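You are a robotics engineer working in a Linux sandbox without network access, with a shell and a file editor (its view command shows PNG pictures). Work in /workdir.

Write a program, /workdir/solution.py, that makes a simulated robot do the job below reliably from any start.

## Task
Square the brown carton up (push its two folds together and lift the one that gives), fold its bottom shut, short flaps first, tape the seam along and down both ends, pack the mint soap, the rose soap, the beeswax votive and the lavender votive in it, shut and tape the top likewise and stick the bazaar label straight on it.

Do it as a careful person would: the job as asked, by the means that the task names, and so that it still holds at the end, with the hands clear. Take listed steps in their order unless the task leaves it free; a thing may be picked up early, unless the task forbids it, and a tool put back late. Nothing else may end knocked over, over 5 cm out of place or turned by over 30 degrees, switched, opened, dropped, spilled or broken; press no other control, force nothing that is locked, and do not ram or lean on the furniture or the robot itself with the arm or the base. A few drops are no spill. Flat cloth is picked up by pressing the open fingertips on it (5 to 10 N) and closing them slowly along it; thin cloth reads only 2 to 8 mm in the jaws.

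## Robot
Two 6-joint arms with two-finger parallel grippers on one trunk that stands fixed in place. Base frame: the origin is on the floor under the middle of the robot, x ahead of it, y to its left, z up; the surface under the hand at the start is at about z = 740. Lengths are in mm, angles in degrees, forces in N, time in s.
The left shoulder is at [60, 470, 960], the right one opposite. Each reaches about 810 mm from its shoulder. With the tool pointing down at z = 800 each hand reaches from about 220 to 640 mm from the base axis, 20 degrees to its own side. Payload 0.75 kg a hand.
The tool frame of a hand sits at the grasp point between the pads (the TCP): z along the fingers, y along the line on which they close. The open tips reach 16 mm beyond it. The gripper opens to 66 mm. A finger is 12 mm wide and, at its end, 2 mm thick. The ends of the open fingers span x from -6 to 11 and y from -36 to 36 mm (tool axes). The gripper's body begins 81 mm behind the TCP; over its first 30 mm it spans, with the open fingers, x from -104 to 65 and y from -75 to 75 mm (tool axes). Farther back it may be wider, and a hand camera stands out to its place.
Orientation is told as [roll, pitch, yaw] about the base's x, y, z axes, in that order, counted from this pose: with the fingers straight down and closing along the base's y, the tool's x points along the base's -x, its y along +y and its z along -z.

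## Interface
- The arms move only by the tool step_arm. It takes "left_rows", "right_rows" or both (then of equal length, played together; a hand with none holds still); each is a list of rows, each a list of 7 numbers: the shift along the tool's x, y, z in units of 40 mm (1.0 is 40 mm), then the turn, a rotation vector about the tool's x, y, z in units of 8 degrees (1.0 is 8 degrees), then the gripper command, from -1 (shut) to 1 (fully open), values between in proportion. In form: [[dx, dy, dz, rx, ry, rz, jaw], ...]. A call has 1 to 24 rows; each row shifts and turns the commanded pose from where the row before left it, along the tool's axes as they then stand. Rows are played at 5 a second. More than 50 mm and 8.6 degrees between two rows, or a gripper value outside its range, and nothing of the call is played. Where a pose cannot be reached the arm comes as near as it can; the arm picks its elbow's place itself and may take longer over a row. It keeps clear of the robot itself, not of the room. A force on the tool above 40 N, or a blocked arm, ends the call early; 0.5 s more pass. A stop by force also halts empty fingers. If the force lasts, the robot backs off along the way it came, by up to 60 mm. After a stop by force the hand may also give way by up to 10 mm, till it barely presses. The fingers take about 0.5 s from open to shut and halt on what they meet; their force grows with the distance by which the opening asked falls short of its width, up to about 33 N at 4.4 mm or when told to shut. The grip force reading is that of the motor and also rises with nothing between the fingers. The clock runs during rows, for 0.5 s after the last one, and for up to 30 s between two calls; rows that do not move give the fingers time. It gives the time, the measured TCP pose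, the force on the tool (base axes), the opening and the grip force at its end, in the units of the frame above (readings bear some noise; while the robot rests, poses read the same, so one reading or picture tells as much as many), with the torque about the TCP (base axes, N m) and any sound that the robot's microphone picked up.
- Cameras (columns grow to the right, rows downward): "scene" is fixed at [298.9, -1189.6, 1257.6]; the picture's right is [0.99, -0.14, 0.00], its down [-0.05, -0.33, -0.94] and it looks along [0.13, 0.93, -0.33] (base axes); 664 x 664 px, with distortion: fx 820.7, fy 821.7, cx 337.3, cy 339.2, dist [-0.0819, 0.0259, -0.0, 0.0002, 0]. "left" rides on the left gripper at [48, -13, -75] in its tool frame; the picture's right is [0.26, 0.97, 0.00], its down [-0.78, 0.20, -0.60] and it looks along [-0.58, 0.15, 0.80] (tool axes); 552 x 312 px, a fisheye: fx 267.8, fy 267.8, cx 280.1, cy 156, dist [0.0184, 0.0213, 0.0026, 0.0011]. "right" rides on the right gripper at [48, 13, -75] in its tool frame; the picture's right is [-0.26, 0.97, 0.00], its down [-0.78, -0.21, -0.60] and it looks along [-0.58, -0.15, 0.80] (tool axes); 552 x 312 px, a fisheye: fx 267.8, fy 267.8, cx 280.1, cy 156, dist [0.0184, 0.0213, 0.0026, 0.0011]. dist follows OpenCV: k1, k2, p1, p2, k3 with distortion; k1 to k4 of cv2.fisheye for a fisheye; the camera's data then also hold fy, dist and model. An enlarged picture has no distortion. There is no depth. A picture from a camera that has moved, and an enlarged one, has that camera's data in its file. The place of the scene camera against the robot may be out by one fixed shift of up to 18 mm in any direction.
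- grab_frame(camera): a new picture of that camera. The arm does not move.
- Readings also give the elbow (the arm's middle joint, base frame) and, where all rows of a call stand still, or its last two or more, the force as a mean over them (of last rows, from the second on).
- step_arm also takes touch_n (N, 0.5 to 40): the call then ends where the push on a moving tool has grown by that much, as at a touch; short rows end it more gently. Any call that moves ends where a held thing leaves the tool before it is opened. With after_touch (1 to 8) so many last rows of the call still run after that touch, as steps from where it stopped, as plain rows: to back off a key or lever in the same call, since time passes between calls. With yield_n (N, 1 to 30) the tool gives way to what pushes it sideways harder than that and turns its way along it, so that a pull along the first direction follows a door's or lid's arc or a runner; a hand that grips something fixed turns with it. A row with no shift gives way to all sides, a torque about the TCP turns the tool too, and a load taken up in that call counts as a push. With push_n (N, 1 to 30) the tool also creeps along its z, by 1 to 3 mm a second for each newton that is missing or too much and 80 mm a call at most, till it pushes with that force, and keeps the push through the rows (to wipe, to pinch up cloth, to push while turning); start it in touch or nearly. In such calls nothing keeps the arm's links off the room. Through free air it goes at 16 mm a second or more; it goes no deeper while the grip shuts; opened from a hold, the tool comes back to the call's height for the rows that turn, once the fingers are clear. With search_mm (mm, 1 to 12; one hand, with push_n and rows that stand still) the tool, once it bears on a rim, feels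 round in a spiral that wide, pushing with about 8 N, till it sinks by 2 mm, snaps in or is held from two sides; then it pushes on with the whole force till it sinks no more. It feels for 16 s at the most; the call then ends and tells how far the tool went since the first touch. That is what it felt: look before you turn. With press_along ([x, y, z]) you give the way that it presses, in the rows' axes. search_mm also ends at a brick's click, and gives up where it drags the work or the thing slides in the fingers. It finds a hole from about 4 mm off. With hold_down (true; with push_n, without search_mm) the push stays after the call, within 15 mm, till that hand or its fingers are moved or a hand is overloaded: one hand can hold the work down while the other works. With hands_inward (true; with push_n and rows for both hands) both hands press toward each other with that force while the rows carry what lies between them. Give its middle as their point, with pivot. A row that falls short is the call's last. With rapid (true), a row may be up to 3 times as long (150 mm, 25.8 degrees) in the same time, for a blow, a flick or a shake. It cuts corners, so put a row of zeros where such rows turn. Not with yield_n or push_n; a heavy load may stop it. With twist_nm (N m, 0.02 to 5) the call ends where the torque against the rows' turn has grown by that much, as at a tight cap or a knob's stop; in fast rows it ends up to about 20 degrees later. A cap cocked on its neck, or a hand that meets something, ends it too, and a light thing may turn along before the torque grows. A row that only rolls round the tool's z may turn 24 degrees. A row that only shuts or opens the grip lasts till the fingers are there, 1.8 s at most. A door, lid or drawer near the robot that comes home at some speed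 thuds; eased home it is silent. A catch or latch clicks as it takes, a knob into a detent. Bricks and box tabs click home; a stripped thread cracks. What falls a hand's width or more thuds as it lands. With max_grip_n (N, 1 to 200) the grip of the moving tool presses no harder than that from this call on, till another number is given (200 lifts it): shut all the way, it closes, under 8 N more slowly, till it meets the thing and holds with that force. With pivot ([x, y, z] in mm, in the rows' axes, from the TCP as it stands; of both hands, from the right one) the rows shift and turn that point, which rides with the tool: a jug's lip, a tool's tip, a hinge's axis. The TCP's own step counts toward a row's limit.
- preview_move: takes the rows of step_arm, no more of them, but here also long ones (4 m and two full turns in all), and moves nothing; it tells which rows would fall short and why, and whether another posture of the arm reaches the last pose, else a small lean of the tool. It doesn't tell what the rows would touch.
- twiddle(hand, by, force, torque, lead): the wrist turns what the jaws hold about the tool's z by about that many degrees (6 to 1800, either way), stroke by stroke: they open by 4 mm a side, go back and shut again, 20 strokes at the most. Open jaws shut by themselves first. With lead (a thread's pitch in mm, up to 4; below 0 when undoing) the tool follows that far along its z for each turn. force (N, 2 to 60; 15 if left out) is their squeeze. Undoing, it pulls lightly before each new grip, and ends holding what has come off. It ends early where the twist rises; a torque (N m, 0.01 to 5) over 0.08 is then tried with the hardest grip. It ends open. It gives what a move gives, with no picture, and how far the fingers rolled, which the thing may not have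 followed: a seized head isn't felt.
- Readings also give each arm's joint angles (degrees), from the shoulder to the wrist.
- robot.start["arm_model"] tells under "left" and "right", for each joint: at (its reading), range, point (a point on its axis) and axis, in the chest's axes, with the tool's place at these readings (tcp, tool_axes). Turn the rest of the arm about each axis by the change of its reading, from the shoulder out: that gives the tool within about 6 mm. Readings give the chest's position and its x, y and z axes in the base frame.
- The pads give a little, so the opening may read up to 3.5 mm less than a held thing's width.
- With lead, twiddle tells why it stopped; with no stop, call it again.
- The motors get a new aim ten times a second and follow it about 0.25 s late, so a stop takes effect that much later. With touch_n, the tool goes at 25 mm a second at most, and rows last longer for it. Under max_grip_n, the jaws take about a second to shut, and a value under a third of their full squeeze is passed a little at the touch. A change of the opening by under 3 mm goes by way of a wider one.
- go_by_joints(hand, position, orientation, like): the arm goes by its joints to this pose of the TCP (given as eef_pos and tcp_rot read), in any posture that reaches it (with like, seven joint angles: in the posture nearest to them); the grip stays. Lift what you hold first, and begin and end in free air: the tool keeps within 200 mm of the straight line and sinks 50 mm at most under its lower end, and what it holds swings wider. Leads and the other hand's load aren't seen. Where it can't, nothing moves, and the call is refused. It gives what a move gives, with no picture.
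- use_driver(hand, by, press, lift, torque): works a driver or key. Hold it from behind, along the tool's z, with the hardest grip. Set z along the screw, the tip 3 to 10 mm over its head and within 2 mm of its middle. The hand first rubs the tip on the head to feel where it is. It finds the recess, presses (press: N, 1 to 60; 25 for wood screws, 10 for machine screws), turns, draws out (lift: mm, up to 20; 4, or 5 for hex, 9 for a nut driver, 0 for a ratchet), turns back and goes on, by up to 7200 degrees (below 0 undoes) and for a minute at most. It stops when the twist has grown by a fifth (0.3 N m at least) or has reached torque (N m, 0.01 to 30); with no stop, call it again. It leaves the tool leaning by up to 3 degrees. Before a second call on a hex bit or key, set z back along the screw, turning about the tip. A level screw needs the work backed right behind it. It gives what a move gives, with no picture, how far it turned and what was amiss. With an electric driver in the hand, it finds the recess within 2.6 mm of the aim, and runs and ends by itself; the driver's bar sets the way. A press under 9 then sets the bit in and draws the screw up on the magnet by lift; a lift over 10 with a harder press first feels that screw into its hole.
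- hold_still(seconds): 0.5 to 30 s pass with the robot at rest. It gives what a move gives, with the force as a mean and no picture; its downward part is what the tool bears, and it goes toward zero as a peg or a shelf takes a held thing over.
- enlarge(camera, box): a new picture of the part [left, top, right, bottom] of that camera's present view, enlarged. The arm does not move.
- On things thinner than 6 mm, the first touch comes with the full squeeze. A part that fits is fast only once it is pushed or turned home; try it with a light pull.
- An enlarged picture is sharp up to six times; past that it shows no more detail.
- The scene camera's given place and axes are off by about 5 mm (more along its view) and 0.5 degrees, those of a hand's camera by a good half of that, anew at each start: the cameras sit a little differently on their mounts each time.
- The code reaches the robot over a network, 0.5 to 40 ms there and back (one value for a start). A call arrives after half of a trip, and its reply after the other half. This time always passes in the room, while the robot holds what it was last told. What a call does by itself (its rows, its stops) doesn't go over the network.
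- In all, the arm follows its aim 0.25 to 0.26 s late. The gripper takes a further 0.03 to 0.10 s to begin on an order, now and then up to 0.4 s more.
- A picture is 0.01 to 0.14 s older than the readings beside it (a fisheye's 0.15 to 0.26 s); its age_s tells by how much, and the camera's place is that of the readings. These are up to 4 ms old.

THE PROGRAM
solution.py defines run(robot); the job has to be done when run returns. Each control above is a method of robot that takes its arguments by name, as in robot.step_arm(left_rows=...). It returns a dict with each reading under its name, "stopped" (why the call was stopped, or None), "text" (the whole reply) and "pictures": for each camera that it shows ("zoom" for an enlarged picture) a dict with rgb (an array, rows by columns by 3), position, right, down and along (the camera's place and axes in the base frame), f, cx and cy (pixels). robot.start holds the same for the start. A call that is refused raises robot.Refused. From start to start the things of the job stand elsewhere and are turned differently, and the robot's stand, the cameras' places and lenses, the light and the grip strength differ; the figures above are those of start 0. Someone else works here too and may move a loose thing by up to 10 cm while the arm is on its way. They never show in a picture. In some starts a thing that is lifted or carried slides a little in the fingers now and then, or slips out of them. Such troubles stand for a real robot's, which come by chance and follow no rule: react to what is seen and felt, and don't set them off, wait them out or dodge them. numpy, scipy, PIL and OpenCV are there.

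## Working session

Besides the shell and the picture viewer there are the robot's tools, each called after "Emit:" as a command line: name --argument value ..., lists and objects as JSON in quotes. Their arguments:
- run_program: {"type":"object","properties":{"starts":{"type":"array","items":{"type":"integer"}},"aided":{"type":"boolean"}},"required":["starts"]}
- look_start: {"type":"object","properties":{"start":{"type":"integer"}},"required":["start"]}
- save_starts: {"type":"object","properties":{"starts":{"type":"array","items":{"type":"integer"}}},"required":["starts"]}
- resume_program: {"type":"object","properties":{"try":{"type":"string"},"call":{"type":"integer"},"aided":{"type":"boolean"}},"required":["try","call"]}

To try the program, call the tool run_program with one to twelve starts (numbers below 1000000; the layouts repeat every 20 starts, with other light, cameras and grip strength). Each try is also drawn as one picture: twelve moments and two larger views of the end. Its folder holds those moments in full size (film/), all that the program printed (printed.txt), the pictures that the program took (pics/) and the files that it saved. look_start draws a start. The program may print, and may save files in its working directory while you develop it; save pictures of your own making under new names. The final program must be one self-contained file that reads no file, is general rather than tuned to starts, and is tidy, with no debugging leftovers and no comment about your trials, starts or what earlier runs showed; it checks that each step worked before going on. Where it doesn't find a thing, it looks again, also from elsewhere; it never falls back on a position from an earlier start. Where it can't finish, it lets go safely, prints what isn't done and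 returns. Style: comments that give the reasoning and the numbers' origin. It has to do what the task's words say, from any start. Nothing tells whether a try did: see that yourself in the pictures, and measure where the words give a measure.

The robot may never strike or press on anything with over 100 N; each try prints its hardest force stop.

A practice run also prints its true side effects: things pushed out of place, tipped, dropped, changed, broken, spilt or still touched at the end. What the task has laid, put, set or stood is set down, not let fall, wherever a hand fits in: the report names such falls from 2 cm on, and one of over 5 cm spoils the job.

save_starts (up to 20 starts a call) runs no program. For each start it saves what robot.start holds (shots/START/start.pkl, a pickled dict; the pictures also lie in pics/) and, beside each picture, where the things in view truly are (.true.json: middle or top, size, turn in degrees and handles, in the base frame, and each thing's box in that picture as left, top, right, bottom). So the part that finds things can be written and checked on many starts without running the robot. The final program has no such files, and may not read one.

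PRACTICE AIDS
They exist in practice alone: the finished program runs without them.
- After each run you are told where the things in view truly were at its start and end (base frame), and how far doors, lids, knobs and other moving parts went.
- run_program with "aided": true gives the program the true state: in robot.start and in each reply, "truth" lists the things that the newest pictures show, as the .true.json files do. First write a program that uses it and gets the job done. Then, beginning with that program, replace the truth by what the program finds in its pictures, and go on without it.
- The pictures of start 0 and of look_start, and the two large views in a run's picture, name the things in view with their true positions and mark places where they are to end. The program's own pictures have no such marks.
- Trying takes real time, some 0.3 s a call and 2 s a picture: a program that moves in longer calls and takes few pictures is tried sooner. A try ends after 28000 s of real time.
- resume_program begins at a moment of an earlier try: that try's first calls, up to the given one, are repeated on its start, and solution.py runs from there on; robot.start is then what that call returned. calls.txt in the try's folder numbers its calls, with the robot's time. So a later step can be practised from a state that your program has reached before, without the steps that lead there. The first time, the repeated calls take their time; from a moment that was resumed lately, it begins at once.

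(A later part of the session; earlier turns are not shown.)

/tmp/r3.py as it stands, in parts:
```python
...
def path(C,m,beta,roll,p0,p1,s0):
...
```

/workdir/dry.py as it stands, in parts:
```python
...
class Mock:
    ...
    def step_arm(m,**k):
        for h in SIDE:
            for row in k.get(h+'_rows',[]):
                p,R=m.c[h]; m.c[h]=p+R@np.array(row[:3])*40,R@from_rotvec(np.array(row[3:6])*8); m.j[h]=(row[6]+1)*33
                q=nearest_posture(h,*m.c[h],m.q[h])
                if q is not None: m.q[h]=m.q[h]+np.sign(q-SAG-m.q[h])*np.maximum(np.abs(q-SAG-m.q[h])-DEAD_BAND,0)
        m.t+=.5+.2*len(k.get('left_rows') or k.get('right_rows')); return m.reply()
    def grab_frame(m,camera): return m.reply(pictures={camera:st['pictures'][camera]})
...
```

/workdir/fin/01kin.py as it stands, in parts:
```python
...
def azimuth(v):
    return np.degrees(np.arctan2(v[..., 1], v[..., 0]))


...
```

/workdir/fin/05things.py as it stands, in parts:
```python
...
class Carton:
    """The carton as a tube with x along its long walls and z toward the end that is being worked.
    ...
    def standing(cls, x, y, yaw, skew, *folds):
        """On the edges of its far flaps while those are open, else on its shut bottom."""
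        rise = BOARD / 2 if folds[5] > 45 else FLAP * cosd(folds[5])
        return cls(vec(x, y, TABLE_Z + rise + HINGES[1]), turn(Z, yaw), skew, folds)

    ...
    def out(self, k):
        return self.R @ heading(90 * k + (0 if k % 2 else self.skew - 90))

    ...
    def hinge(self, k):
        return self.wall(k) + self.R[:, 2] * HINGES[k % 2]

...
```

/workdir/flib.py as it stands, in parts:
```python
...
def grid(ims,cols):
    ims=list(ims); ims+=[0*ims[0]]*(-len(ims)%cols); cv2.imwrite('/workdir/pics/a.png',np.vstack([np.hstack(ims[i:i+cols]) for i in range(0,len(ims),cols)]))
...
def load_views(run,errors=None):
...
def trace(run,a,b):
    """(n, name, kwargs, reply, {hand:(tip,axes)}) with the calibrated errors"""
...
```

View /workdir/pics/a.png

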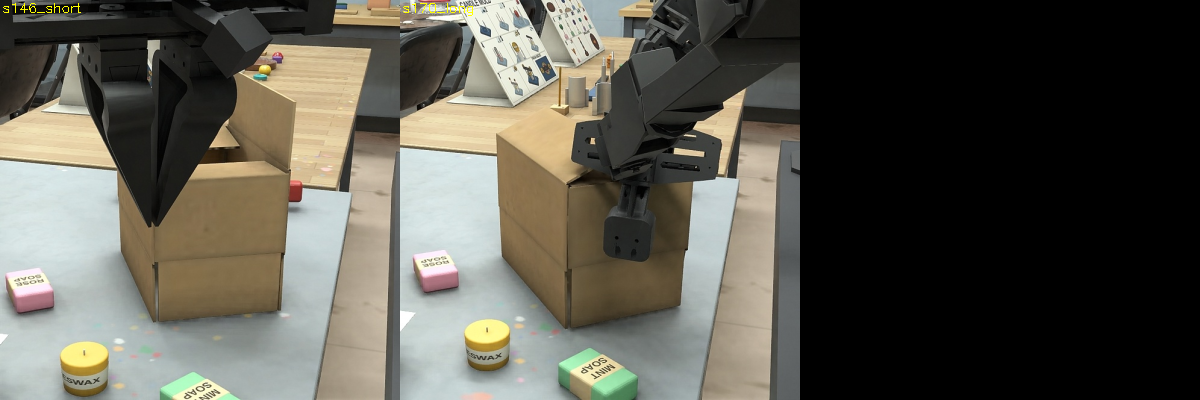

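```bash
cd /workdir && ls runs/070_start1 runs/070_start1/film | head -60; tail -30 runs/070_start1/log.txt | cut -c1-230; cat fp.py
```

```text
runs/070_start1:
calls.txt
ck_146_short.txt
ck_156_centred.txt
ck_172_shut.txt
ck_89_lying.txt
ck_99_stands.txt
film
film.png
log.txt
pics
printed.txt
rec.pkl
s146_short.jpg
s170_long.jpg
solution.py
views.pkl

runs/070_start1/film:
00_0s.png
01_17s.png
02_53s.png
03_75s.png
04_98s.png
05_117s.png
06_150s.png
07_182s.png
08_219s.png
09_258s.png
10_324s.png
11_371s.png
   [89] see [403.4 -29.4 -98.2  76.7] 0.83 165 0.8
[89] t=168 squared | inside nan -98.0 tilt nan walls [76.6, 76.6, 103.4] bottom [0.0, -0.0, 0.1, 0.0] top [0.0, -0.0, 0.1, 0.0]
[89] t=168 == lying
   pinch 2.8
   [99] see [ 382.8 -191.   133.1   76.3    0.2    3.    -2.8   -2.6    0.     2.7    0.    -1. ] 0.81 174 1.4
[99] t=188 stands | inside nan -46.0 tilt nan walls [75.7, 75.7, 104.3] bottom [0.0, -0.0, 0.1, -1.5] top [0.0, -0.0, 0.1, 0.1]
[99] t=188 == stands
   [109] see [ 410.2 -236.1  134.4   78.6   14.6    0.9    0.    -4.3    0.     1.9   -0.    -1.7] 0.86 131 1.4
[109] t=212 short 0 | inside nan -45.0 tilt nan walls [78.6, 78.6, 101.4] bottom [15.1, 0.0, -1.4, -1.4] top [0.0, -0.0, -0.9, 0.1]
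   [117] see [ 412.6 -258.3  127.    84.6   36.6   -3.5    0.1   -2.3   -0.     1.5   -0.    -1.3] 0.9 210 5.0
[117] t=233 short 0 | inside nan -53.0 tilt nan walls [84.9, 84.9, 95.1] bottom [39.2, 0.0, -1.5, -1.4] top [0.0, -0.0, 0.8, 0.1]
   [123] see [ 410.2 -251.6  124.9   85.3   41.9   -1.1   -0.8    1.    -0.    -0.9   -0.     1.2] 0.88 206 0.9
[123] t=251 short 0 | inside nan -55.0 tilt nan walls [84.6, 84.6, 95.4] bottom [151.5, 0.0, -1.4, -1.4] top [-0.0, -0.0, 0.2, 0.9]
   [131] see [ 410.1 -250.3  124.6   84.4   88.6   -2.6   -0.7   -0.1   -0.    -1.2   -0.     1.4] 0.89 235 1.0
[131] t=271 short 0 | inside nan -55.0 tilt nan walls [84.0, 84.0, 96.0] bottom [154.8, 0.0, -1.4, -1.4] top [-0.0, -0.0, -0.3, 1.4]
   [138] see [ 407.9 -233.2  121.1   86.8   95.    -4.8   40.5   -2.    -0.    -0.6   -0.     0.8] 0.9 198 12.9
[138] t=293 short 2 | inside nan -59.0 tilt nan walls [87.3, 87.3, 92.7] bottom [104.3, 40.7, -1.4, -1.3] top [-0.0, -0.0, -0.6, 0.8]
   [144] see [ 418.4 -245.1  119.6   87.4   89.4   -5.    89.    -1.    -0.    -1.    -0.     1.7] 0.8 187 11.0
[144] t=306 short 2 | inside nan -60.0 tilt nan walls [87.4, 87.3, 92.6] bottom [96.0, 96.5, -1.4, -1.3] top [-0.0, -0.0, -0.6, 1.0]
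[146] t=306 == short
   [156] see [ 400.3 -194.1  131.9   87.6   96.    -1.5   93.8   -0.6   -0.    -0.4   -0.1    1.7] 0.94 206 1.4
[156] t=332 centred | inside nan -47.0 tilt nan walls [87.4, 87.4, 92.6] bottom [96.0, 96.5, -1.4, -1.3] top [-0.0, -0.0, 0.5, 1.1]
[156] t=332 == centred
   [172] see [ 408.  -186.8  131.6   87.    81.3   89.8   90.    89.6   -0.     3.2   -0.1    1.7] 0.88 126 15.0
[172] t=371 shut | inside nan -49.0 tilt nan walls [87.4, 87.4, 92.6] bottom [93.9, 91.0, 90.4, 67.2] top [-0.0, -0.0, 7.0, 1.3]
[172] t=371 == shut
def swung(d,z,roll):
    """tool axes: rolled about the clamp axis d, then swung to point along z"""
    R=aim(azimuth(d),90,roll); ax=np.cross(d,z); a=math.degrees(math.asin(min(1,np.linalg.norm(ax))))
    return turn(ax,a)@R if a>1e-3 else R
def flip(b,C,m,goal,gm,F=10,h=832,jaw=0):
    L,Rr=b.left,b.right; O=np.zeros(3); A=vec(415,-170,945); AZ=95
    b.room['carton']=block(vec(*C[:2],830),m,(226,156,180))
    def pose(hand,c,az,roll,lean,toward,gap=0,f=F):
        d=-heading(az)*SIDE[hand]; z=aim(toward,lean)[:,2]; R=swung(d,z,roll)
        return tcp(c-d*(113+gap),R),R,d*f
    def way(hand,r0,sense):
        s=SIDE[hand]; LE=72 if s>0 else 60; r1=r0+180*sense*s; t0=(m+180 if s>0 else 100); t1=(gm+180 if s>0 else 100); tm=AZ+180*(s>0)
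        c0=vec(*C[:2],h); c1=vec(*goal,740+918-h+1)
        W=[pose(hand,c0+Z*60,m,r0,LE,t0,35,0),pose(hand,c0,m,r0,LE,t0,25,0),pose(hand,c0,m,r0,LE,t0,0,0),pose(hand,c0,m,r0,LE,t0),pose(hand,c0+Z*50,m,r0,LE,t0),pose(hand,A,AZ,r0,90,tm)]
        W+=[pose(hand,A,AZ,r0+(r1-r0)*k/6,90,tm) for k in range(1,7)]
        return W+[pose(hand,c1+Z*50,gm,r1,LE,t1),pose(hand,c1,gm,r1,LE,t1),pose(hand,c1,gm,r1,LE,t1,0,0),pose(hand,c1,gm,r1,LE,t1,25,0),pose(hand,c1+Z*80,gm,r1,LE,t1,35,0)]
    best=None
    for sense in (1,-1):
        plan={}
        for hand in SIDE:
            ways={r0:way(hand,r0,sense) for r0 in range(-180,180,30)}
            w=pick(b,hand,[([x[:2] for x in W],0) for W in ways.values()],skip=('carton',),enough=40)
            if w[2] is None: break
            r0=next(k for k,W in ways.items() if W[0][0] is w[2][0][0]); plan[hand]=(w[0],ways[r0],w[3]); log(sense,hand,r0,np.array(w[:2]),w[3])
        else:
            if best is None or sum(p[0] for p in plan.values())>sum(p[0] for p in best.values()): best=plan
    P={h_:best[h_][1] for h_ in SIDE}
    for hand in SIDE: b.go(hand,*P[hand][0][:2],jaw=jaw,like=best[hand][2])
    b.settle(*SIDE)
    for i,j in ((0,3),(3,4),(4,5),(5,8),(8,11),(11,12),(12,13),(13,16)):
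        both(b,P,i,j); b.snap('f',A-Z*50,250); b.carton(); log(L.at-L.p,Rr.at-Rr.p)
```

```bash
cd /workdir && cat fl.py pk.py lb.py; cat flib.py
```

```text
def flapinfo(b,name):
    t=b.truth['brown carton '+name]; H=np.array(t['pivot'],float); a=unit(t['axis'])
    o=unit(np.cross(Z,a)); return H,o,t['now']
def on(H,o,a,r,off=0): return H+r*(Z*cosd(a)-o*sind(a))+off*(o*cosd(a)+Z*sind(a))
def flaps_room(b,end='bottom'):
    b.look()
    for n in [n for n in b.room if 'carton' in n]: del b.room[n]
    for s in ('left','right','front','back'):
        n=f'{s} {end} flap'
        if 'brown carton '+n not in b.truth: continue
        H,o,a=flapinfo(b,n); w=LONG if s in('front','back') else WIDE; R=turn(Z,azimuth(o))@turn(Y,-a)
        b.room['carton '+n]=Box(H+R@vec(0,0,37.5),R,vec(1.7,w/2,37.5))
        b.room['carton wall '+s]=block(vec(H[0],H[1],(H[2]+740)/2),azimuth(o),(3.4,w,H[2]-740))
def report(hand,plan):
    R=plan[2][0][1]; log(hand,'worth/gap',np.array(plan[:2]),'q',plan[3],'az %.0f lean %.0f'%(azimuth(R[:,2]),math.degrees(math.acos(min(1,-R[2,2])))))
def bend(b,hand,name,top=45,M=None,r=45,end='bottom'):
    flaps_room(b,end); H,o,a0=flapinfo(b,name); az=azimuth(o); arm=b.arms[hand]; log(name,H,az,a0); e=np.cross(Z,o)
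    def way(roll,beta,s):
        def P(a,rr=r):
            R=aim(az,a,roll)@turn(Y,beta); return tcp(on(H,o,a,rr)+e*s,R),R
        return [P(a0,110),P(a0)]+[P(a) for a in np.linspace(a0,top,6)[1:]]
    plan=pick(b,hand,[(way(ro,be,s),-abs(be)/10-abs(s)/10) for ro in (90,-90) for be in (0,-15,15,-30,30,-45,45) for s in (0,-25,25)],skip=('carton '+name,),other=b.other(hand))
    report(hand,plan); _,_,W,q=plan
    b.go(hand,*W[0],jaw=50,like=q); b.move(hand,W[1],speed=80)
    b.move(hand,(None,None,0),(None,),(None,)); b.show('pinch',[hand]); b.snap('pinch',M,200); b.carton()
    b.move(hand,*W[2:],speed=60,spin=20); b.show('bent',[hand]); b.snap('bent',M,200); b.carton()
    b.move(hand,(None,None,30),(None,),(arm.p+(Z*cosd(top)-o*sind(top))*45,)); b.look(); b.carton('set')
def press(b,hand,name,deep,M,r=55,end='bottom'):
    flaps_room(b,end); H,o,a0=flapinfo(b,name); arm=b.arms[hand]
    def way(R):
        return [(tcp(on(H,o,a0,r,15),R)+Z*40,R),(tcp(on(H,o,a0,r,15),R),R)]+[(tcp(on(H,o,a,r,3),R),R) for a in np.linspace(a0,max(deep),5)]
    plan=pick(b,hand,[(way(aim(az,le,ro)),-le/10) for az in range(0,360,30) for le in (5,15,25,35) for ro in (0,90,-90,180)],skip=('carton '+name,),other=b.other(hand))
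    report(hand,plan); _,_,W,q=plan; R=W[0][1]
    P=lambda a,off=3: (tcp(on(H,o,a,r,off),R),R)
    b.go(hand,*W[0],jaw=0,like=q); b.move(hand,W[1])
    for d in deep:
        b.move(hand,*[P(a) for a in np.linspace(a0,d,8)],speed=70); b.show('deep',[hand]); b.snap('deep',M,200); b.carton(d)
        a0=max(a0,d-50)
        b.move(hand,*[P(a,6) for a in np.linspace(d,a0,4)],(P(a0,6)[0]+Z*30,),speed=70); b.look(); b.carton('set')
    b.move(hand,(vec(*arm.p[:2],H[2]+70),))
def fork(b,hand,name,tau=40,last=100,M=None,r=48,end='bottom'):
    flaps_room(b,end); H,o,a0=flapinfo(b,name); az=azimuth(o); arm=b.arms[hand]; log(name,H,az,a0); e=np.cross(Z,o)
    def way(roll,beta,s,tend):
        def P(a,t,rr=r,jaw=0):
            R=aim(az,t,roll)@turn(Y,beta); n=o*cosd(t)+Z*sind(t)
            return tcp(on(H,o,a,rr,1.7)-n*max(jaw,3.4)/2+e*s,R),R,jaw
        W=[P(a0,a0,110),P(a0,a0)]+[P(a,a) for a in np.linspace(a0,tau,4)[1:]]
        for k in np.linspace(0,1,9)[1:]:
            a=tau+(last-tau)*k; t=tau+(tend-tau)*k
            W.append(P(a,t,jaw=3+(75-r)*sind(min(a-t,90))+8*k**3))
        return W
    ways={(ro,be,s,te):way(ro,be,s,te) for ro in (90,-90) for be in (0,-10,10,-20,20) for s in (0,-15,15) for te in (10,25)}
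    plan=pick(b,hand,[([w[:2] for w in W],-abs(k[1])/10-abs(k[2])/10-k[3]/20) for k,W in ways.items()],skip=('carton '+name,'carton wall')+tuple('carton '+n for n in ('left','right') if name[0] in 'fb'),other=b.other(hand))
    report(hand,plan); _,_,W,q=plan; key,W=next((k,V) for k,V in ways.items() if V[0][0] is W[0][0]); log(key)
    b.go(hand,*W[0][:2],jaw=50,like=q); b.move(hand,W[1][:2],speed=80)
    b.move(hand,(None,None,0),(None,),(None,)); b.show('pinch',[hand])
    b.move(hand,*W[2:5],speed=60,spin=25); b.look(); b.carton('bent')
    b.move(hand,*W[5:9],speed=60,spin=30); b.carton('mid')
    b.move(hand,*W[9:],speed=60,spin=30); b.show('down',[hand]); b.snap('down',M,200); b.carton('down')
    b.move(hand,(arm.p+Z*30+o*3,),(arm.p+Z*60+o*10,),(arm.p+Z*100+o*10,),speed=80); b.look(); b.carton('set')
def squeeze(b,hand,name,M,gaps=(40,28),end='bottom'):
    flaps_room(b,end); H,o,a0=flapinfo(b,name); az=azimuth(o); arm=b.arms[hand]; e=np.cross(Z,o)
    def way(roll,beta,s,t):
        R=aim(az,t,roll)@turn(Y,beta); P=lambda x,z:(tcp(H-o*x+Z*z+e*s,R),R)
        return [P(15,75),P(15,30),P(20,0),P(20,-20),P(17,-30),P(12,-40)]
    plan=pick(b,hand,[(way(ro,be,s,t),-abs(be)/10-abs(s)/10) for ro in (90,-90) for be in (0,-10,10,-20,20) for s in (0,-15,15) for t in (0,)],jaw=66,skip=('carton '+name,'carton wall'),other=b.other(hand))
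    report(hand,plan); _,_,W,q=plan
    b.go(hand,*W[0],jaw=66,like=q); b.move(hand,*W[1:4],speed=70); b.look(); b.carton()
    for w,g in zip(W[4:],gaps):
        b.move(hand,(*w,g),(None,),(None,),speed=70); b.show('sq',[hand]); b.look(); b.carton()
    b.move(hand,(*W[3],66),W[0],speed=70); b.look(); b.carton('set')
def pin(b,hand,name,tau=30,last=100,M=None,r=61,G=10,end='bottom'):
    flaps_room(b,end); H,o,a0=flapinfo(b,name); az=azimuth(o); arm=b.arms[hand]; log(name,H,az,a0); e=np.cross(Z,o)
    def way(roll,beta,s,tend):
        def P(a,t,rr=r):
            R=aim(az,t,roll)@turn(Y,beta); n=o*cosd(t)+Z*sind(t); g=(75-r)*sind(min(a-t,90))
            return tcp(on(H,o,a,rr)-n*g/2+e*s,R),R
        W=[P(a0,a0,110),P(a0,a0)]+[P(a,a) for a in np.linspace(a0,tau,4)[1:]]
        return W+[P(tau+(last-tau)*k,tau+(tend-tau)*k) for k in np.linspace(0,1,9)[1:]]
    ways={(ro,be,s,te):way(ro,be,s,te) for ro in (90,-90) for be in (0,-10,10,-20,20) for s in (0,-15,15) for te in (10,25)}
    plan=pick(b,hand,[(W,-abs(k[1])/10-abs(k[2])/10-k[3]/20) for k,W in ways.items()],skip=('carton '+name,'carton wall')+tuple('carton '+n for n in ('left','right') if name[0] in 'fb'),other=b.other(hand))
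    report(hand,plan); _,_,W,q=plan; log(next(k for k,V in ways.items() if V is W))
    b.go(hand,*W[0],jaw=50,like=q); b.move(hand,W[1],speed=80)
    b.move(hand,(None,None,0),*[(None,)]*5,max_grip_n=G); b.show('pinch',[hand])
    b.move(hand,*W[2:5],speed=60,spin=25); b.look(); b.carton('bent')
    b.move(hand,*W[5:9],speed=60,spin=30); b.carton('mid')
    b.move(hand,*W[9:],speed=60,spin=30); b.show('down',[hand]); b.snap('down',M,200); b.carton('down')
    b.move(hand,(None,None,40),(None,),(None,),(arm.p+Z*30-o*10,),(arm.p+Z*60,),(arm.p+Z*90,),speed=80,max_grip_n=200); b.look(); b.carton('set')
def lean_of(R): return math.degrees(math.acos(min(1,-R[2,2])))
def longs(b,M,r=55,end='bottom',top=93):
    flaps_room(b,end); F={n:flapinfo(b,f'{n} {end} flap') for n in('front','back')}
    names=sorted(F,key=lambda n:-F[n][1][1]); P={}
    for hand,n in zip(('left','right'),names):
        H,o,a0=F[n]
        tips=[on(H,o,a0,r,30)+Z*30,on(H,o,a0,r,20)]+[on(H,o,a,r,1.7+5*sind(a)) for a in np.linspace(a0,top,7)]
        ways=[([(tcp(t,R),R) for t in tips],-abs(d)/10-abs(le-45)/10) for d in (-40,-20,0,20,40) for le in (35,45,55,65) for ro in (0,90,-90) for R in [aim(azimuth(-o)+d,le,ro)]]
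        plan=pick(b,hand,ways,skip=('carton',)); report(hand,plan); P[hand]=plan[2]
        b.go(hand,*plan[2][0],jaw=0,like=plan[3])
    for i,j in ((1,2),(2,5),(5,9)):
        b.move_both(P['left'][i:j],P['right'][i:j],speed=60); b.snap('f',M,200); b.carton()
    b.show()
    b.move_both(*[P[h][7:4:-1]+[(P[h][5][0]+Z*40,)] for h in SIDE],speed=60); b.snap('up',M,200); b.carton('set')
def seam(b,end='bottom'):
    flaps_room(b,end); f,k=(flapinfo(b,f'{n} {end} flap') for n in('front','back'))
    return (f[0]+k[0])/2+Z*2, wrap(azimuth(f[1])+90-150,180)+150
def hold(b,M,s=40,end='bottom',deep=5):
    C,m=seam(b,end); T=C+heading(m)*s
    ways=[([(tcp(T+Z*z,R),R) for z in (85,50,0)],-abs(d)/3-le/10) for d in (0,-10,-20,-30,-40) for le in (40,50,55,60,65) for R in [aim(m+180+d,le,0)]]
    plan=pick(b,'left',ways,jaw=66,skip=('carton front','carton back')); report('left',plan); W=plan[2]
    b.go('left',*W[0],jaw=66,like=plan[3]); b.move('left',W[1],speed=80); b.snap('h0',M,200); b.snap('h0',cam='left')
    b.move('left',W[2],(W[2][0]-Z*deep,),speed=50); b.snap('hold',M,200); b.carton('hold'); b.show('',['left'])
def rows_of(W,jaw=0,mm=12):
    out=[]
    for a,c in zip(W,W[1:]):
        n=max(1,math.ceil(np.linalg.norm(c[0]-a[0])/mm),math.ceil(np.linalg.norm(rotvec(a[1].T@c[1]))/6))
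        out+=[Row(a[0]+(c[0]-a[0])*k/n,blend(a[1],c[1],k/n),jaw,a[2]+(c[2]-a[2])*k/n) for k in range(1,n+1)]
    return out
def shut_longs(b,M,r=55,end='bottom'):
    C,m=seam(b,end); F={n:flapinfo(b,f'{n} {end} flap') for n in('front','back')}; e=heading(m)
    names=sorted(F,key=lambda n:-F[n][1][1]); P={}; O=np.zeros(3)
    for hand,n,s in zip(('left','right'),names,(60,25)):
        H,o,a0=F[n]; H=H+e*s
        f=lambda a,rr=r:-(o*cosd(a)+Z*sind(a))*11*(.425*a+6*min(1,a/10))/rr
        tips=[(on(H,o,0,r,30)+Z*30,O),(on(H,o,0,r,20),O),(on(H,o,0,r,1.7),O)]+[(on(H,o,a,r,1.7+5*sind(a)),f(a)) for a in (15,30,45)]
        if hand=='left': tips+=[(on(H,o,a,r,1.7+5*sind(a)),f(a)) for a in (50,55,60)]+[(H-o*72+Z*24,-Z*6),(H-o*92+Z*14,-Z*6),(H-o*92+Z*6,-Z*10)]
        else: tips+=[(on(H,o,a,r,1.7+5*sind(a)),f(a)) for a in (60,75,90)]+[(on(H,o,90,r,6),f(90)*1.3)]*3
        ways=[([(tcp(t,R),R) for t,_ in tips],-abs(d)/10-abs(le-(65 if hand=='left' else 40))/5) for d in (-20,0,20,40) for le in ((60,65,70) if hand=='left' else (30,40,50)) for ro in ((180,) if hand=='left' else (0,)) for R in [aim(azimuth(-o)+d,le,ro)]]
        plan=pick(b,hand,ways,skip=('carton f','carton b')); report(hand,plan); P[hand]=[(*w,t[1]) for w,t in zip(plan[2],tips)]
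        b.go(hand,*plan[2][0],jaw=0,like=plan[3])
    for i,j in ((0,5),(5,8),(8,11)):
        rows={h:[] for h in SIDE}
        for k in range(i,j):
            part={h:rows_of(P[h][k:k+2]) for h in SIDE}; n=max(map(len,part.values()))
            for h in SIDE: rows[h]+=part[h]+part[h][-1:]*(n-len(part[h]))
        b.play(rows); b.snap('f',M,200); b.carton(); b.show()
    b.left.push=-Z*18; b.move('left',(None,),(None,))
    b.right.push=O; b.move('right',(None,),(b.right.p+Z*60,),speed=60); b.snap('held',M,200); b.snap('held',cam='left'); b.carton('held'); b.show()
def squeeze(b,hand,name,M,r=43,end='bottom'):
    flaps_room(b,end); H,o,a0=flapinfo(b,name); az=azimuth(o); arm=b.arms[hand]; e=np.cross(Z,o)
    def way(roll,beta,s):
        R=aim(az,0,roll)@turn(Y,beta)
        def P(x,z,jaw): return (tcp(H-o*(x-jaw/2)+Z*z+e*s,R),R,jaw)
        W=[P(r*sind(a0)-3,80,66),P(r*sind(a0)-3,r*cosd(a0)+12,66)]
        W+=[P(r*sind(a),r*cosd(a)+2,66) for a in np.linspace(a0,110,5)]
        return W+[P(33,-28,45),P(21,-37,26),P(9,-40,10)]
    ways={(ro,be,s):way(ro,be,s) for ro in (90,-90) for be in (0,-10,10) for s in (0,-12,12)}
    plan=pick(b,hand,[([w[:2] for w in W],-abs(k[1])/10-abs(k[2])/10) for k,W in ways.items()],jaw=66,skip=('carton '+name,'carton wall'),other=b.other(hand))
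    report(hand,plan); _,_,W,q=plan; key,W=next((k,V) for k,V in ways.items() if V[0][0] is W[0][0]); log(key)
    b.go(hand,*W[0][:2],jaw=66,like=q); b.move(hand,*W[1:7],speed=70); b.show('sq',[hand]); b.look(); b.carton()
    b.move(hand,*W[7:],(None,),(None,),speed=70); b.show('sq',[hand]); b.look(); b.carton()
    b.move(hand,W[8],W[7],W[6],W[5],(W[0][0]+Z*10,),speed=70); b.look(); b.carton('set')
def both(b,P,i,j):
    rows={h:[] for h in P}
    for k in range(i,j):
        part={h:rows_of(P[h][k:k+2]) for h in P}; n=max(map(len,part.values()))
        for h in P: rows[h]+=[part[h][min(len(part[h])-1,math.ceil((t+1)*len(part[h])/n)-1)] for t in range(n)]
    return b.play(rows)
def shut_longs(b,M,end='bottom'):
    C,m=seam(b,end); F={n:flapinfo(b,f'{n} {end} flap') for n in('front','back')}; e=heading(m); O=np.zeros(3); L,Rr=b.left,b.right
    nl,nr=sorted(F,key=lambda n:-F[n][1][1])
    def tipsof(n,s,*T):
        H,o,_=flapinfo(b,f'{n} {end} flap'); return [(H+e*s-o*x+Z*z,-o*fx-Z*fz) for x,z,fx,fz in T]
    plough=((-70,58,0,0),(-58,58,0,0),(-2,64,2,0),(30,62,3,0),(70,56,5,2),(110,46,4,4),(108,25,2,6),(106,8,1,12),(106,6,0,18))
    back=tipsof(nl,25,(-70,58,0,0),(-55,-15,0,0),(-5,-15,0,0),(-5,-15,2.5,0),(-5,-15,3.5,0),(-5,-15,2.5,0),(-5,-15,0,0),(-5,-15,0,0))
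    plan=pick(b,'left',[([(tcp(t,R),R) for t,_ in back+tipsof(nl,62,*plough)],-abs(d)/10-abs(le-68)/5) for d in (0,20,30,40,50) for le in (60,65,70) for R in [aim(azimuth(-F[nl][1])+d,le,180)]],skip=('carton',)); report('left',plan)
    RL=plan[2][0][1]; P={'left':[(tcp(t,RL),RL,f) for t,f in back]}; b.go('left',*P['left'][0][:2],jaw=0,like=plan[3])
    tips=tipsof(nr,15,(-60,90,0,0),(-50,56,0,0),(-2,60,2,0),(22,58,4,0),(66,48,5,3),(66,25,3,6),(58,5,0,11),(58,3,0,18))
    plan=pick(b,'right',[([(tcp(t,R),R) for t,_ in tips],-abs(d)/10-abs(le-40)/3) for d in (-20,0,20,40) for le in (35,40,45,50) for R in [aim(azimuth(-F[nr][1])+d,le,0)]],skip=('carton f','carton b'),other=b.other('left')); report('right',plan)
    P['right']=[(*w,t[1]) for w,t in zip(plan[2],tips)]; b.go('right',*plan[2][0],jaw=0,like=plan[3])
    for i,j in ((0,4),(4,7)): both(b,P,i,j); b.snap('r',M,200); b.carton(); b.show()
    P=[P['left'][-1],P['left'][1]]+[(tcp(t,RL),RL,f) for t,f in tipsof(nl,62,*plough)]
    for i,j in ((0,7),(6,8),(7,11)): b.play({'left':rows_of(P[i:j])}); b.snap('l',M,200); b.carton(); b.show('',['left'])
    Rr.push=O; b.move('right',(None,),(Rr.p+Z*60,),speed=60); b.snap('held',M,200); b.snap('held',cam='left'); b.carton('held')
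def upright(b):
    b.look(); b.world(); T=b.truth
    f,k=(flapinfo(b,f'{n} top flap') for n in('front','back')); C=(f[0]+k[0])/2; m=wrap(azimuth(f[1])+90-135,180)+135
    c=Carton(C,m,C[2])
    for n in ('front','back','left','right'):
        H,o,a=flapinfo(b,n+' top flap'); c.folds[round(wrap(azimuth(o)-m)/90)%4]=a
    for n in [n for n in b.room if 'carton' in n]: del b.room[n]
    b.room.update(c.boxes()); log('carton',c.p,round(m),c.rim,c.folds); return c
def spread(b,top=-54,r=55):
    c=upright(b); e=c.out(0); P={}; O=np.zeros(3); best=None
    for s in (70,55,40):
        plan={}
        for hand,k in (('left',3),('right',1)):
            o=c.out(k); H=c.hinge(k)+e*s
            f=lambda a:(o*cosd(a)+Z*sind(a))*11*(-.425*a+6*min(1,-a/10))/r
            T=[(H+Z*110-o*22,O),(H+Z*r-o*22,O),(H+Z*r-o*6,O)]+[(on(H,o,a,r,-4),f(a)) for a in np.linspace(0,top,5)[1:]]
            T+=[(T[4][0],O),(T[4][0]+Z*70-o*10,O)]
            ways={}
            for az in range(0,360,15):
                for le in (10,25,40,50):
                    for ro in (0,90,-90,180):
                        R=aim(az,le,ro)
                        if R[:,2]@o>-.12: ways[az,le,ro]=[(tcp(t,R),R,p) for t,p in T]
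            other=None if hand=='left' else plan['other']
            w=pick(b,hand,[([x[:2] for x in W],0) for W in ways.values()],skip=(f'carton flap {k}',),enough=15,other=other)
            key=next(k_ for k_,W in ways.items() if W[0][0] is w[2][0][0]); log(s,hand,key,np.array(w[:2]),w[3]); plan[hand]=(w[0],ways[key],w[3])
            if hand=='left': pts,rad=arm_balls('left',follow('left',w[2][1:2],w[3]),b.left.balls(0)); plan['other']=(pts[0],rad)
        if best is None or plan['left'][0]+plan['right'][0]>best['left'][0]+best['right'][0]: best=plan
    P={h:best[h][1] for h in SIDE}
    for h in SIDE: b.go(h,*P[h][0][:2],jaw=0,like=best[h][2])
    b.settle(*SIDE)
    for i,j in ((0,2),(2,6),(6,8)): both(b,P,i,j); b.snap('sp',c.p+Z*860,220); b.carton()
GOODS=('mint soap','rose soap','beeswax votive','lavender votive')
def grips(name,p,yaw,leans):
    azs=(yaw+90,yaw-90) if 'soap' in name else range(-180,180,10)
    return [(vec(p[0],p[1],TABLE_Z+(24 if 'soap' in name else 30)),aim(az,le,0),az,le) for az in azs for le in leans]
def fetch(b,hand,name,leans,like=None):
    b.look(); b.world(); t=b.truth[name]; b.room.pop(name); arm=b.arms[hand]
    G=grips(name,t['centre'],t['yaw'],leans); ways=[([(p+Z*70,R),(p,R)],-abs(le-28)/3) for p,R,az,le in G]
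    w=pick(b,hand,ways,jaw=66,skip=('table',),other=b.other(hand))
    if w[2] is None or w[1]<-4: b.world(); return None
    g=next(g for g,W in zip(G,ways) if W[0] is w[2]); log(name,hand,g[2:],np.array(w[:2]))
    b.go(hand,*w[2][0],jaw=66,like=w[3]); b.settle(hand); b.move(hand,w[2][1],speed=80)
    b.move(hand,(None,None,0),(None,),(None,),max_grip_n=20); b.move(hand,w[2][0],speed=100); log('opening',arm.opening)
    arm.load=np.array([[*(g[1].T@vec(0,0,-10)),32]]); return g
def lay(b,hand,W,q,width):
    arm=b.arms[hand]; b.go(hand,*W[0],like=q); b.settle(hand); b.move(hand,(W[1][0]+Z*10,),speed=70); b.feel({hand:-Z},24,step=3,lag=2)
    b.move(hand,(None,None,width+9),(None,),(None,)); arm.load=np.zeros((0,4)); b.move(hand,W[0],speed=80)
def pack(b):
    slots={'mint soap':(-36,30,12),'rose soap':(36,30,12),'beeswax votive':(-30,-43,25),'lavender votive':(30,-43,25)}
    b.go('left',vec(300,250,1000),aim(-40,30,0)); b.go('right',vec(300,-420,1000),aim(20,30,0))
    for name,(s,u,yaw) in slots.items():
        c=upright(b); g=fetch(b,'right',name,(25,30))
        if g is None:
            g=fetch(b,'left',name,(15,25,35,45)); ways=[]
            for x in (360,390,420):
                for y in (-20,10,40):
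                    for az in ((-120,-100,60,80) if 'soap' in name else (-60,)):
                        p=vec(x,y,g[0][2]); R=aim(az,g[3],0); R2=aim(az%180,28,0)
                        m2=pick(b,'right',[([(p+Z*70,R2),(p,R2)],0)],jaw=66,skip=('table',))[0]
                        ways.append(([(p+Z*70,R),(p,R)],m2))
            w=pick(b,'left',ways,jaw=60,skip=('table',)); log('relay',w[2][1][0],np.array(w[:2])); lay(b,'left',w[2],w[3],48)
            b.go('left',vec(300,250,1000),aim(-40,30,0)); g=fetch(b,'right',name,(25,30))
        c=upright(b); p=c.p+c.out(0)*s+c.out(3)*u+Z*(g[0][2]+5); ways=[]
        for dy in (-10,0,10):
            R=aim(c.yaw-90*np.sign(u)+(yaw+dy)*np.sign(s*u),g[3],0); ways.append(([(p+Z*175,R),(p,R)],-abs(dy)/5))
        b.right.load=b.right.load*vec(1,1,1,0); w=pick(b,'right',ways,jaw=56,skip=('table',)); log('slot',np.array(w[:2]),w[3]); b.right.load[:,3]=32
        lay(b,'right',w[2],w[3],48); b.snap('in',cam='right'); t=b.truth[name]; d=np.array(t['centre'])-c.p; log(name,'at',d@c.out(0),d@c.out(3),d[2],t['tilt'])
def pack1(b,name,s,u,yaw):
    c=upright(b); g=fetch(b,'right',name,(25,30))
    if g is None:
        for hand in SIDE:
            g=fetch(b,hand,name,(15,25,35,40,45,50,55))
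            if g: break
        ways=[]
        for x in (360,390,420):
            for y in (-20,10,40):
                for az in ((-120,-100,60,80) if 'soap' in name else (-60,-40,60,80)):
                    p=vec(x,y,g[0][2]); R=aim(az,g[3],0); R2=aim(az%180 if 'soap' in name else 60,28,0)
                    m2=pick(b,'right',[([(p+Z*70,R2),(p,R2)],0)],jaw=66,skip=('table',))[0]
                    ways.append(([(p+Z*70,R),(p,R)],m2))
        w=pick(b,hand,ways,jaw=60,skip=('table',)); log('relay',w[2][1][0],np.array(w[:2])); lay(b,hand,w[2],w[3],48)
        b.go('left',vec(300,250,1000),aim(-40,30,0)); g=fetch(b,'right',name,(25,30))
    c=upright(b); p=c.p+c.out(0)*s+c.out(3)*u+Z*(g[0][2]+5); ways=[]
    for dy in (-10,0,10):
        R=aim(c.yaw-90*np.sign(u)+(yaw+dy)*np.sign(s*u),g[3],0); ways.append(([(p+Z*175,R),(p,R)],-abs(dy)/5))
    b.right.load=b.right.load*vec(1,1,1,0); w=pick(b,'right',ways,jaw=56,skip=('table',)); log('slot',np.array(w[:2]),w[3]); b.right.load[:,3]=32
    lay(b,'right',w[2],w[3],48); t=b.truth[name]; d=np.array(t['centre'])-c.p; log(name,'at',d@c.out(0),d@c.out(3),d[2],t['tilt'])
def labinfo(b,tag=''):
    t=b.truth['bazaar label']; L=b.left; log(f'[{b.n}] label',tag,{k:t[k] for k in ('centre','size','yaw','tilt','foot_top_z')},'bazaar label' in b.fresh,'in tool',L.axes.T@(np.array(t['centre'])-L.at),'o',L.opening)
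def label_test(b,end='bottom'):
    b.look(); b.world(); L,Rr=b.left,b.right; C,m=seam(b,end); e=heading(m)
    for n in [n for n in b.room if 'carton' in n]: del b.room[n]
    b.room['carton']=block(vec(*C[:2],(C[2]+740)/2),m,(226,156,C[2]-740))
    t=b.truth['bazaar label']; az=t['yaw']+90; P=np.array(t['centre'],float); d=heading(az); E=P-d*57; LE=70
    def way(roll):
        R=aim(az,LE,roll); R2=aim(m+180,LE,roll); z=R[:,2]
        return [(tcp(E-d*50+Z*40,R),R),(tcp(E-d*15,R),R),(tcp(E+d*16,R),R),(tcp(E+d*6+Z*15,R),R),(tcp(E-d*20+Z*60,R),R),(tcp(E-d*60+Z*130,R),R),(tcp(C+e*41+Z*60,R2),R2),(tcp(C+e*41+Z*10,R2),R2)]
    w=pick(b,'left',[(way(r),0) for r in (90,-90)],jaw=30,skip=('bazaar','label')); report('left',w); W=w[2]
    b.go('left',*W[0],jaw=36,like=w[3]); b.settle('left'); b.snap('a',cam='left'); b.move('left',W[1],W[2],speed=60); b.snap('b',cam='left'); b.snap('b',E,120)
    b.move('left',(None,None,0),(None,),(None,),(None,),max_grip_n=200); b.snap('c',E,120); labinfo(b)
    for k in (3,4,5):
        b.move('left',W[k],speed=40); b.snap('d',W[k][0]+d*40,150); labinfo(b); b.show('',['left'])
    b.snap('d',cam='left')
    b.go('left',*W[6]); b.settle('left'); b.snap('e',C,170); b.snap('e',cam='left'); labinfo(b)
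    log(C,m)
def label_test2(b,end='bottom'):
    L,Rr=b.left,b.right; b.look(); b.world(); C,m=vec(450,-168,919),131.3; e=heading(m); b.room.pop('bazaar label',None)
    b.room['carton']=block(vec(*C[:2],(C[2]+740)/2),m,(226,156,C[2]-740)); b.room['gun']=block((515,-462,769),6,(307,125,58))
    b.go('right',vec(330,-470,1150),aim(0,60,0),jaw=0); b.snap('a',C,150); labinfo(b); R=L.R
    b.move('left',(tcp(C+e*48+Z*35,R),),speed=40); b.snap('b',C,150); labinfo(b)
    b.move('left',(tcp(C+e*54+Z*12,R),),speed=40); b.snap('c',C,150); labinfo(b)
    b.move('left',(None,None,16),(None,),(None,)); b.snap('open',C,150); labinfo(b); b.snap('o',cam='left')
    b.move('left',(L.p+e*12,),speed=30); b.snap('back',C,150); labinfo(b)
    b.move('left',(L.p+e*25+Z*5,),speed=30); b.snap('back',C,150); labinfo(b)
    b.move('left',(L.p+e*40+Z*40,),speed=50); b.snap('back',C,150); labinfo(b)
    b.go('left',C+e*120+Z*90,aim(m+180,50,180),jaw=66); b.snap('l',cam='left'); labinfo(b)
import json,glob,pickle,sys,time,os
for f in sorted(glob.glob('/workdir/fin/*.py')): exec(compile(open(f).read(),f,'exec'))
np.set_printoptions(suppress=True,linewidth=200,precision=1)
def truth(s):
    T={}
    for f in glob.glob(f'/workdir/shots/{s}/pics/*.true.json'):
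        d=json.load(open(f))
        for t in (d if isinstance(d,list) else d['things']): T[t['name']]=t
    return T
def draw(view,groups,k=1.0,pitch=4):
    im=cv2.resize(view.rgb[...,::-1],None,fx=k,fy=k,interpolation=cv2.INTER_CUBIC).copy()
    for boxes in groups:
        i,l,n=map(np.concatenate,zip(outline(view,boxes,(),False,pitch),outline(view,boxes,(),True,pitch)))
        if len(i):
            for p in view.pixels(placed(boxes,i,l)): cv2.circle(im,tuple(int(a) for a in ((p+.5)*k-.5)*8),6,(255,0,0),-1,cv2.LINE_AA,3)
    return im
def grid(ims,cols):
    ims=list(ims); ims+=[0*ims[0]]*(-len(ims)%cols); cv2.imwrite('/workdir/pics/a.png',np.vstack([np.hstack(ims[i:i+cols]) for i in range(0,len(ims),cols)]))
def records(run,name='rec.pkl'):
    f=open(sorted(glob.glob(f'/workdir/runs/{run}') or glob.glob(f'/workdir/runs/{run}*'))[-1]+'/'+name,'rb')
    while True:
        try: yield pickle.load(f)
        except EOFError: return
def load_views(run,errors=None):
    out=[]
    for d in records(run,'views.pkl'):
        h=d['hand']; rd,op,er=d['arms'][h]
        E={k:Errors.of(a[2]) if errors is None else errors[k] for k,a in d['arms'].items()}
        v=View(d['pic'],h,*rd).corrected(E[h])
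        for k,(r,o,_) in d['arms'].items():
            pts,rad=arm_balls(k,r[2]+E[k].joints,hand_balls(k,o)); v.hide(pts[0],rad)
        v.info=d; out.append(v)
    return out
def true_places(T):
    P={}
    if 'brown carton back wall' in T:
        az=T['brown carton inside']['yaw']; P['flat carton']=vec(*(np.array(T['brown carton back wall']['centre'])-heading(az)*75)[:2],az)
    for n,m,d in [(g,g,0) for g in GOODS]+[('tape gun','red tape gun',0),('label','bazaar label',90)]:
        if m in T: P[n]=vec(*T[m]['centre'][:2],T[m]['yaw']+d)
    return P
def cal(s):
    pl,E=pickle.load(open(f'/tmp/cal{s}.pkl','rb')); return pl,{h:Errors.of(E[h]) for h in E}
def trace(run,a,b):
    """(n, name, kwargs, reply, {hand:(tip,axes)}) with the calibrated errors"""
    E=None
    for d in records(run,'views.pkl'): E={k:Errors.of(x[2]) for k,x in d['arms'].items()}
    for n,name,k,r in records(run):
        if a<=n<=b and 'left_eef_pos' in r:
            out={}
            for h in SIDE:
                arm=Arm(h,r); arm.correct(E[h]); out[h]=(arm.tip,arm.axes)
            yield n,name,k,r,out

def versus(c,info,end):
    """errors of a fitted standing carton against the fresh truth: per flap (hinge error, angle error)"""
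    out=[]
    for n in ('left','right','front','back'):
        m=f'brown carton {n} {end} flap'
        if m in info['truth']:
            t=info['truth'][m]; k=min(range(4),key=lambda k:norm(c.hinge(k)-t['pivot'])); out.append((k,c.hinge(k)-t['pivot'],round(t['now']),round(c.folds[k]-t['now'])))
    return ' '.join(f'{k}:{d.round()} {a}{e:+d}' for k,d,a,e in sorted(out,key=lambda o:o[0]))
```

View /workdir/runs/070_start1/s170_long.jpg

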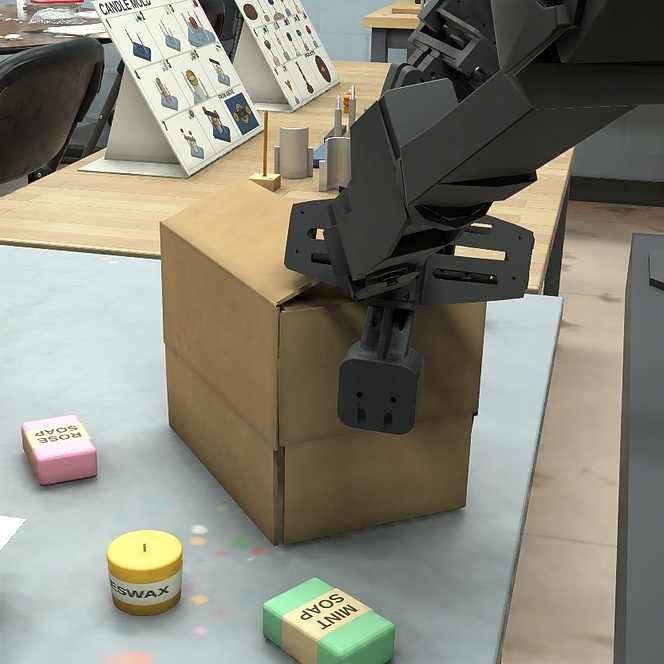

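```bash
cd /workdir && cat > /tmp/a1.py <<'E'
import sys; sys.path.insert(0,'/workdir')
from flib import *
V=[v for v in load_views('070_start1') if v.info['n']>=117]
print([v.info['n'] for v in V])
grid([cv2.putText(v.rgb[...,::-1].copy(),str(v.info['n']),(5,20),0,.7,(0,255,255),2) for v in V],3)
c=Carton.standing(400.3,-194.1,131.9,87.6,96,-1.5,93.8,-.6,0,0,0,0)
for n,name,k,r,o in trace('070_start1',157,172):
    print(n,name,len(k.get('left_rows',k.get('right_rows',[]))),[ (h, np.array([(c.hinge(kk)-o[h][0])@c.out(kk),(o[h][0]-c.hinge(kk))[2],(o[h][0]-c.hinge(kk))@np.cross(Z,c.out(kk))]), round(azimuth(o[h][1][:,2])), round(math.degrees(math.acos(-o[h][1][2,2])))) for h,kk in (('left',3),('right',1))])
E
python3 /tmp/a1.py
```

```text
[117, 123, 131, 138, 144, 156, 172]
157 step_arm 23 [('left', array([-178.4,  119.1,  423.1]), -55, 9), ('right', array([-160.9,  121.3,  132.3]), 37, 9)]
158 step_arm 24 [('left', array([-71.9,  66.7,  43.8]), -89, 67), ('right', array([-161.5,  120.9,  132.2]), 37, 9)]
159 step_arm 3 [('left', array([-72.8,  53.7,  23.8]), -87, 70), ('right', array([-161.5,  121.2,  132.1]), 37, 9)]
160 step_arm 1 [('left', array([-72.2,  57.6,  23.5]), -88, 70), ('right', array([-161.7,  121.1,  132.1]), 37, 9)]
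161 step_arm 1 [('left', array([-71.2,  54.4,  24.8]), -88, 70), ('right', array([-161.7,  121.1,  132.1]), 37, 9)]
162 step_arm 1 [('left', array([-70.2,  58.8,  24.9]), -88, 70), ('right', array([-161.8,  121.1,  132. ]), 37, 9)]
163 step_arm 9 [('left', array([-70.1,  60.4,  24.5]), -88, 70), ('right', array([-69.1,  93.3, -16.6]), 23, 40)]
164 step_arm 1 [('left', array([-70.1,  60.7,  24.5]), -88, 70), ('right', array([-67. ,  91.8, -15.7]), 23, 40)]
165 step_arm 1 [('left', array([-70. ,  61.3,  24.4]), -88, 70), ('right', array([-66.4,  89.9, -14.1]), 22, 40)]
166 step_arm 24 [('left', array([-14.6, -13.7,  23.1]), -87, 70), ('right', array([ 60.6,   6.9, -15.9]), 22, 41)]
167 step_arm 24 [('left', array([76.3, 68.4, 66.6]), -90, 71), ('right', array([ 60.1,   6.8, -16.1]), 23, 41)]
168 step_arm 10 [('left', array([126.5,   4.2,  71.4]), -90, 69), ('right', array([ 60.3,   6.8, -15.8]), 23, 41)]
169 step_arm 6 [('left', array([126.2,   4.4,  71.2]), -90, 69), ('right', array([ 57.8,  62.2, -17. ]), 22, 40)]
171 step_arm 23 [('left', array([125.4,   4.5,  71.2]), -90, 69), ('right', array([ 60.2, 166.6, 158.1]), -68, 1)]
```

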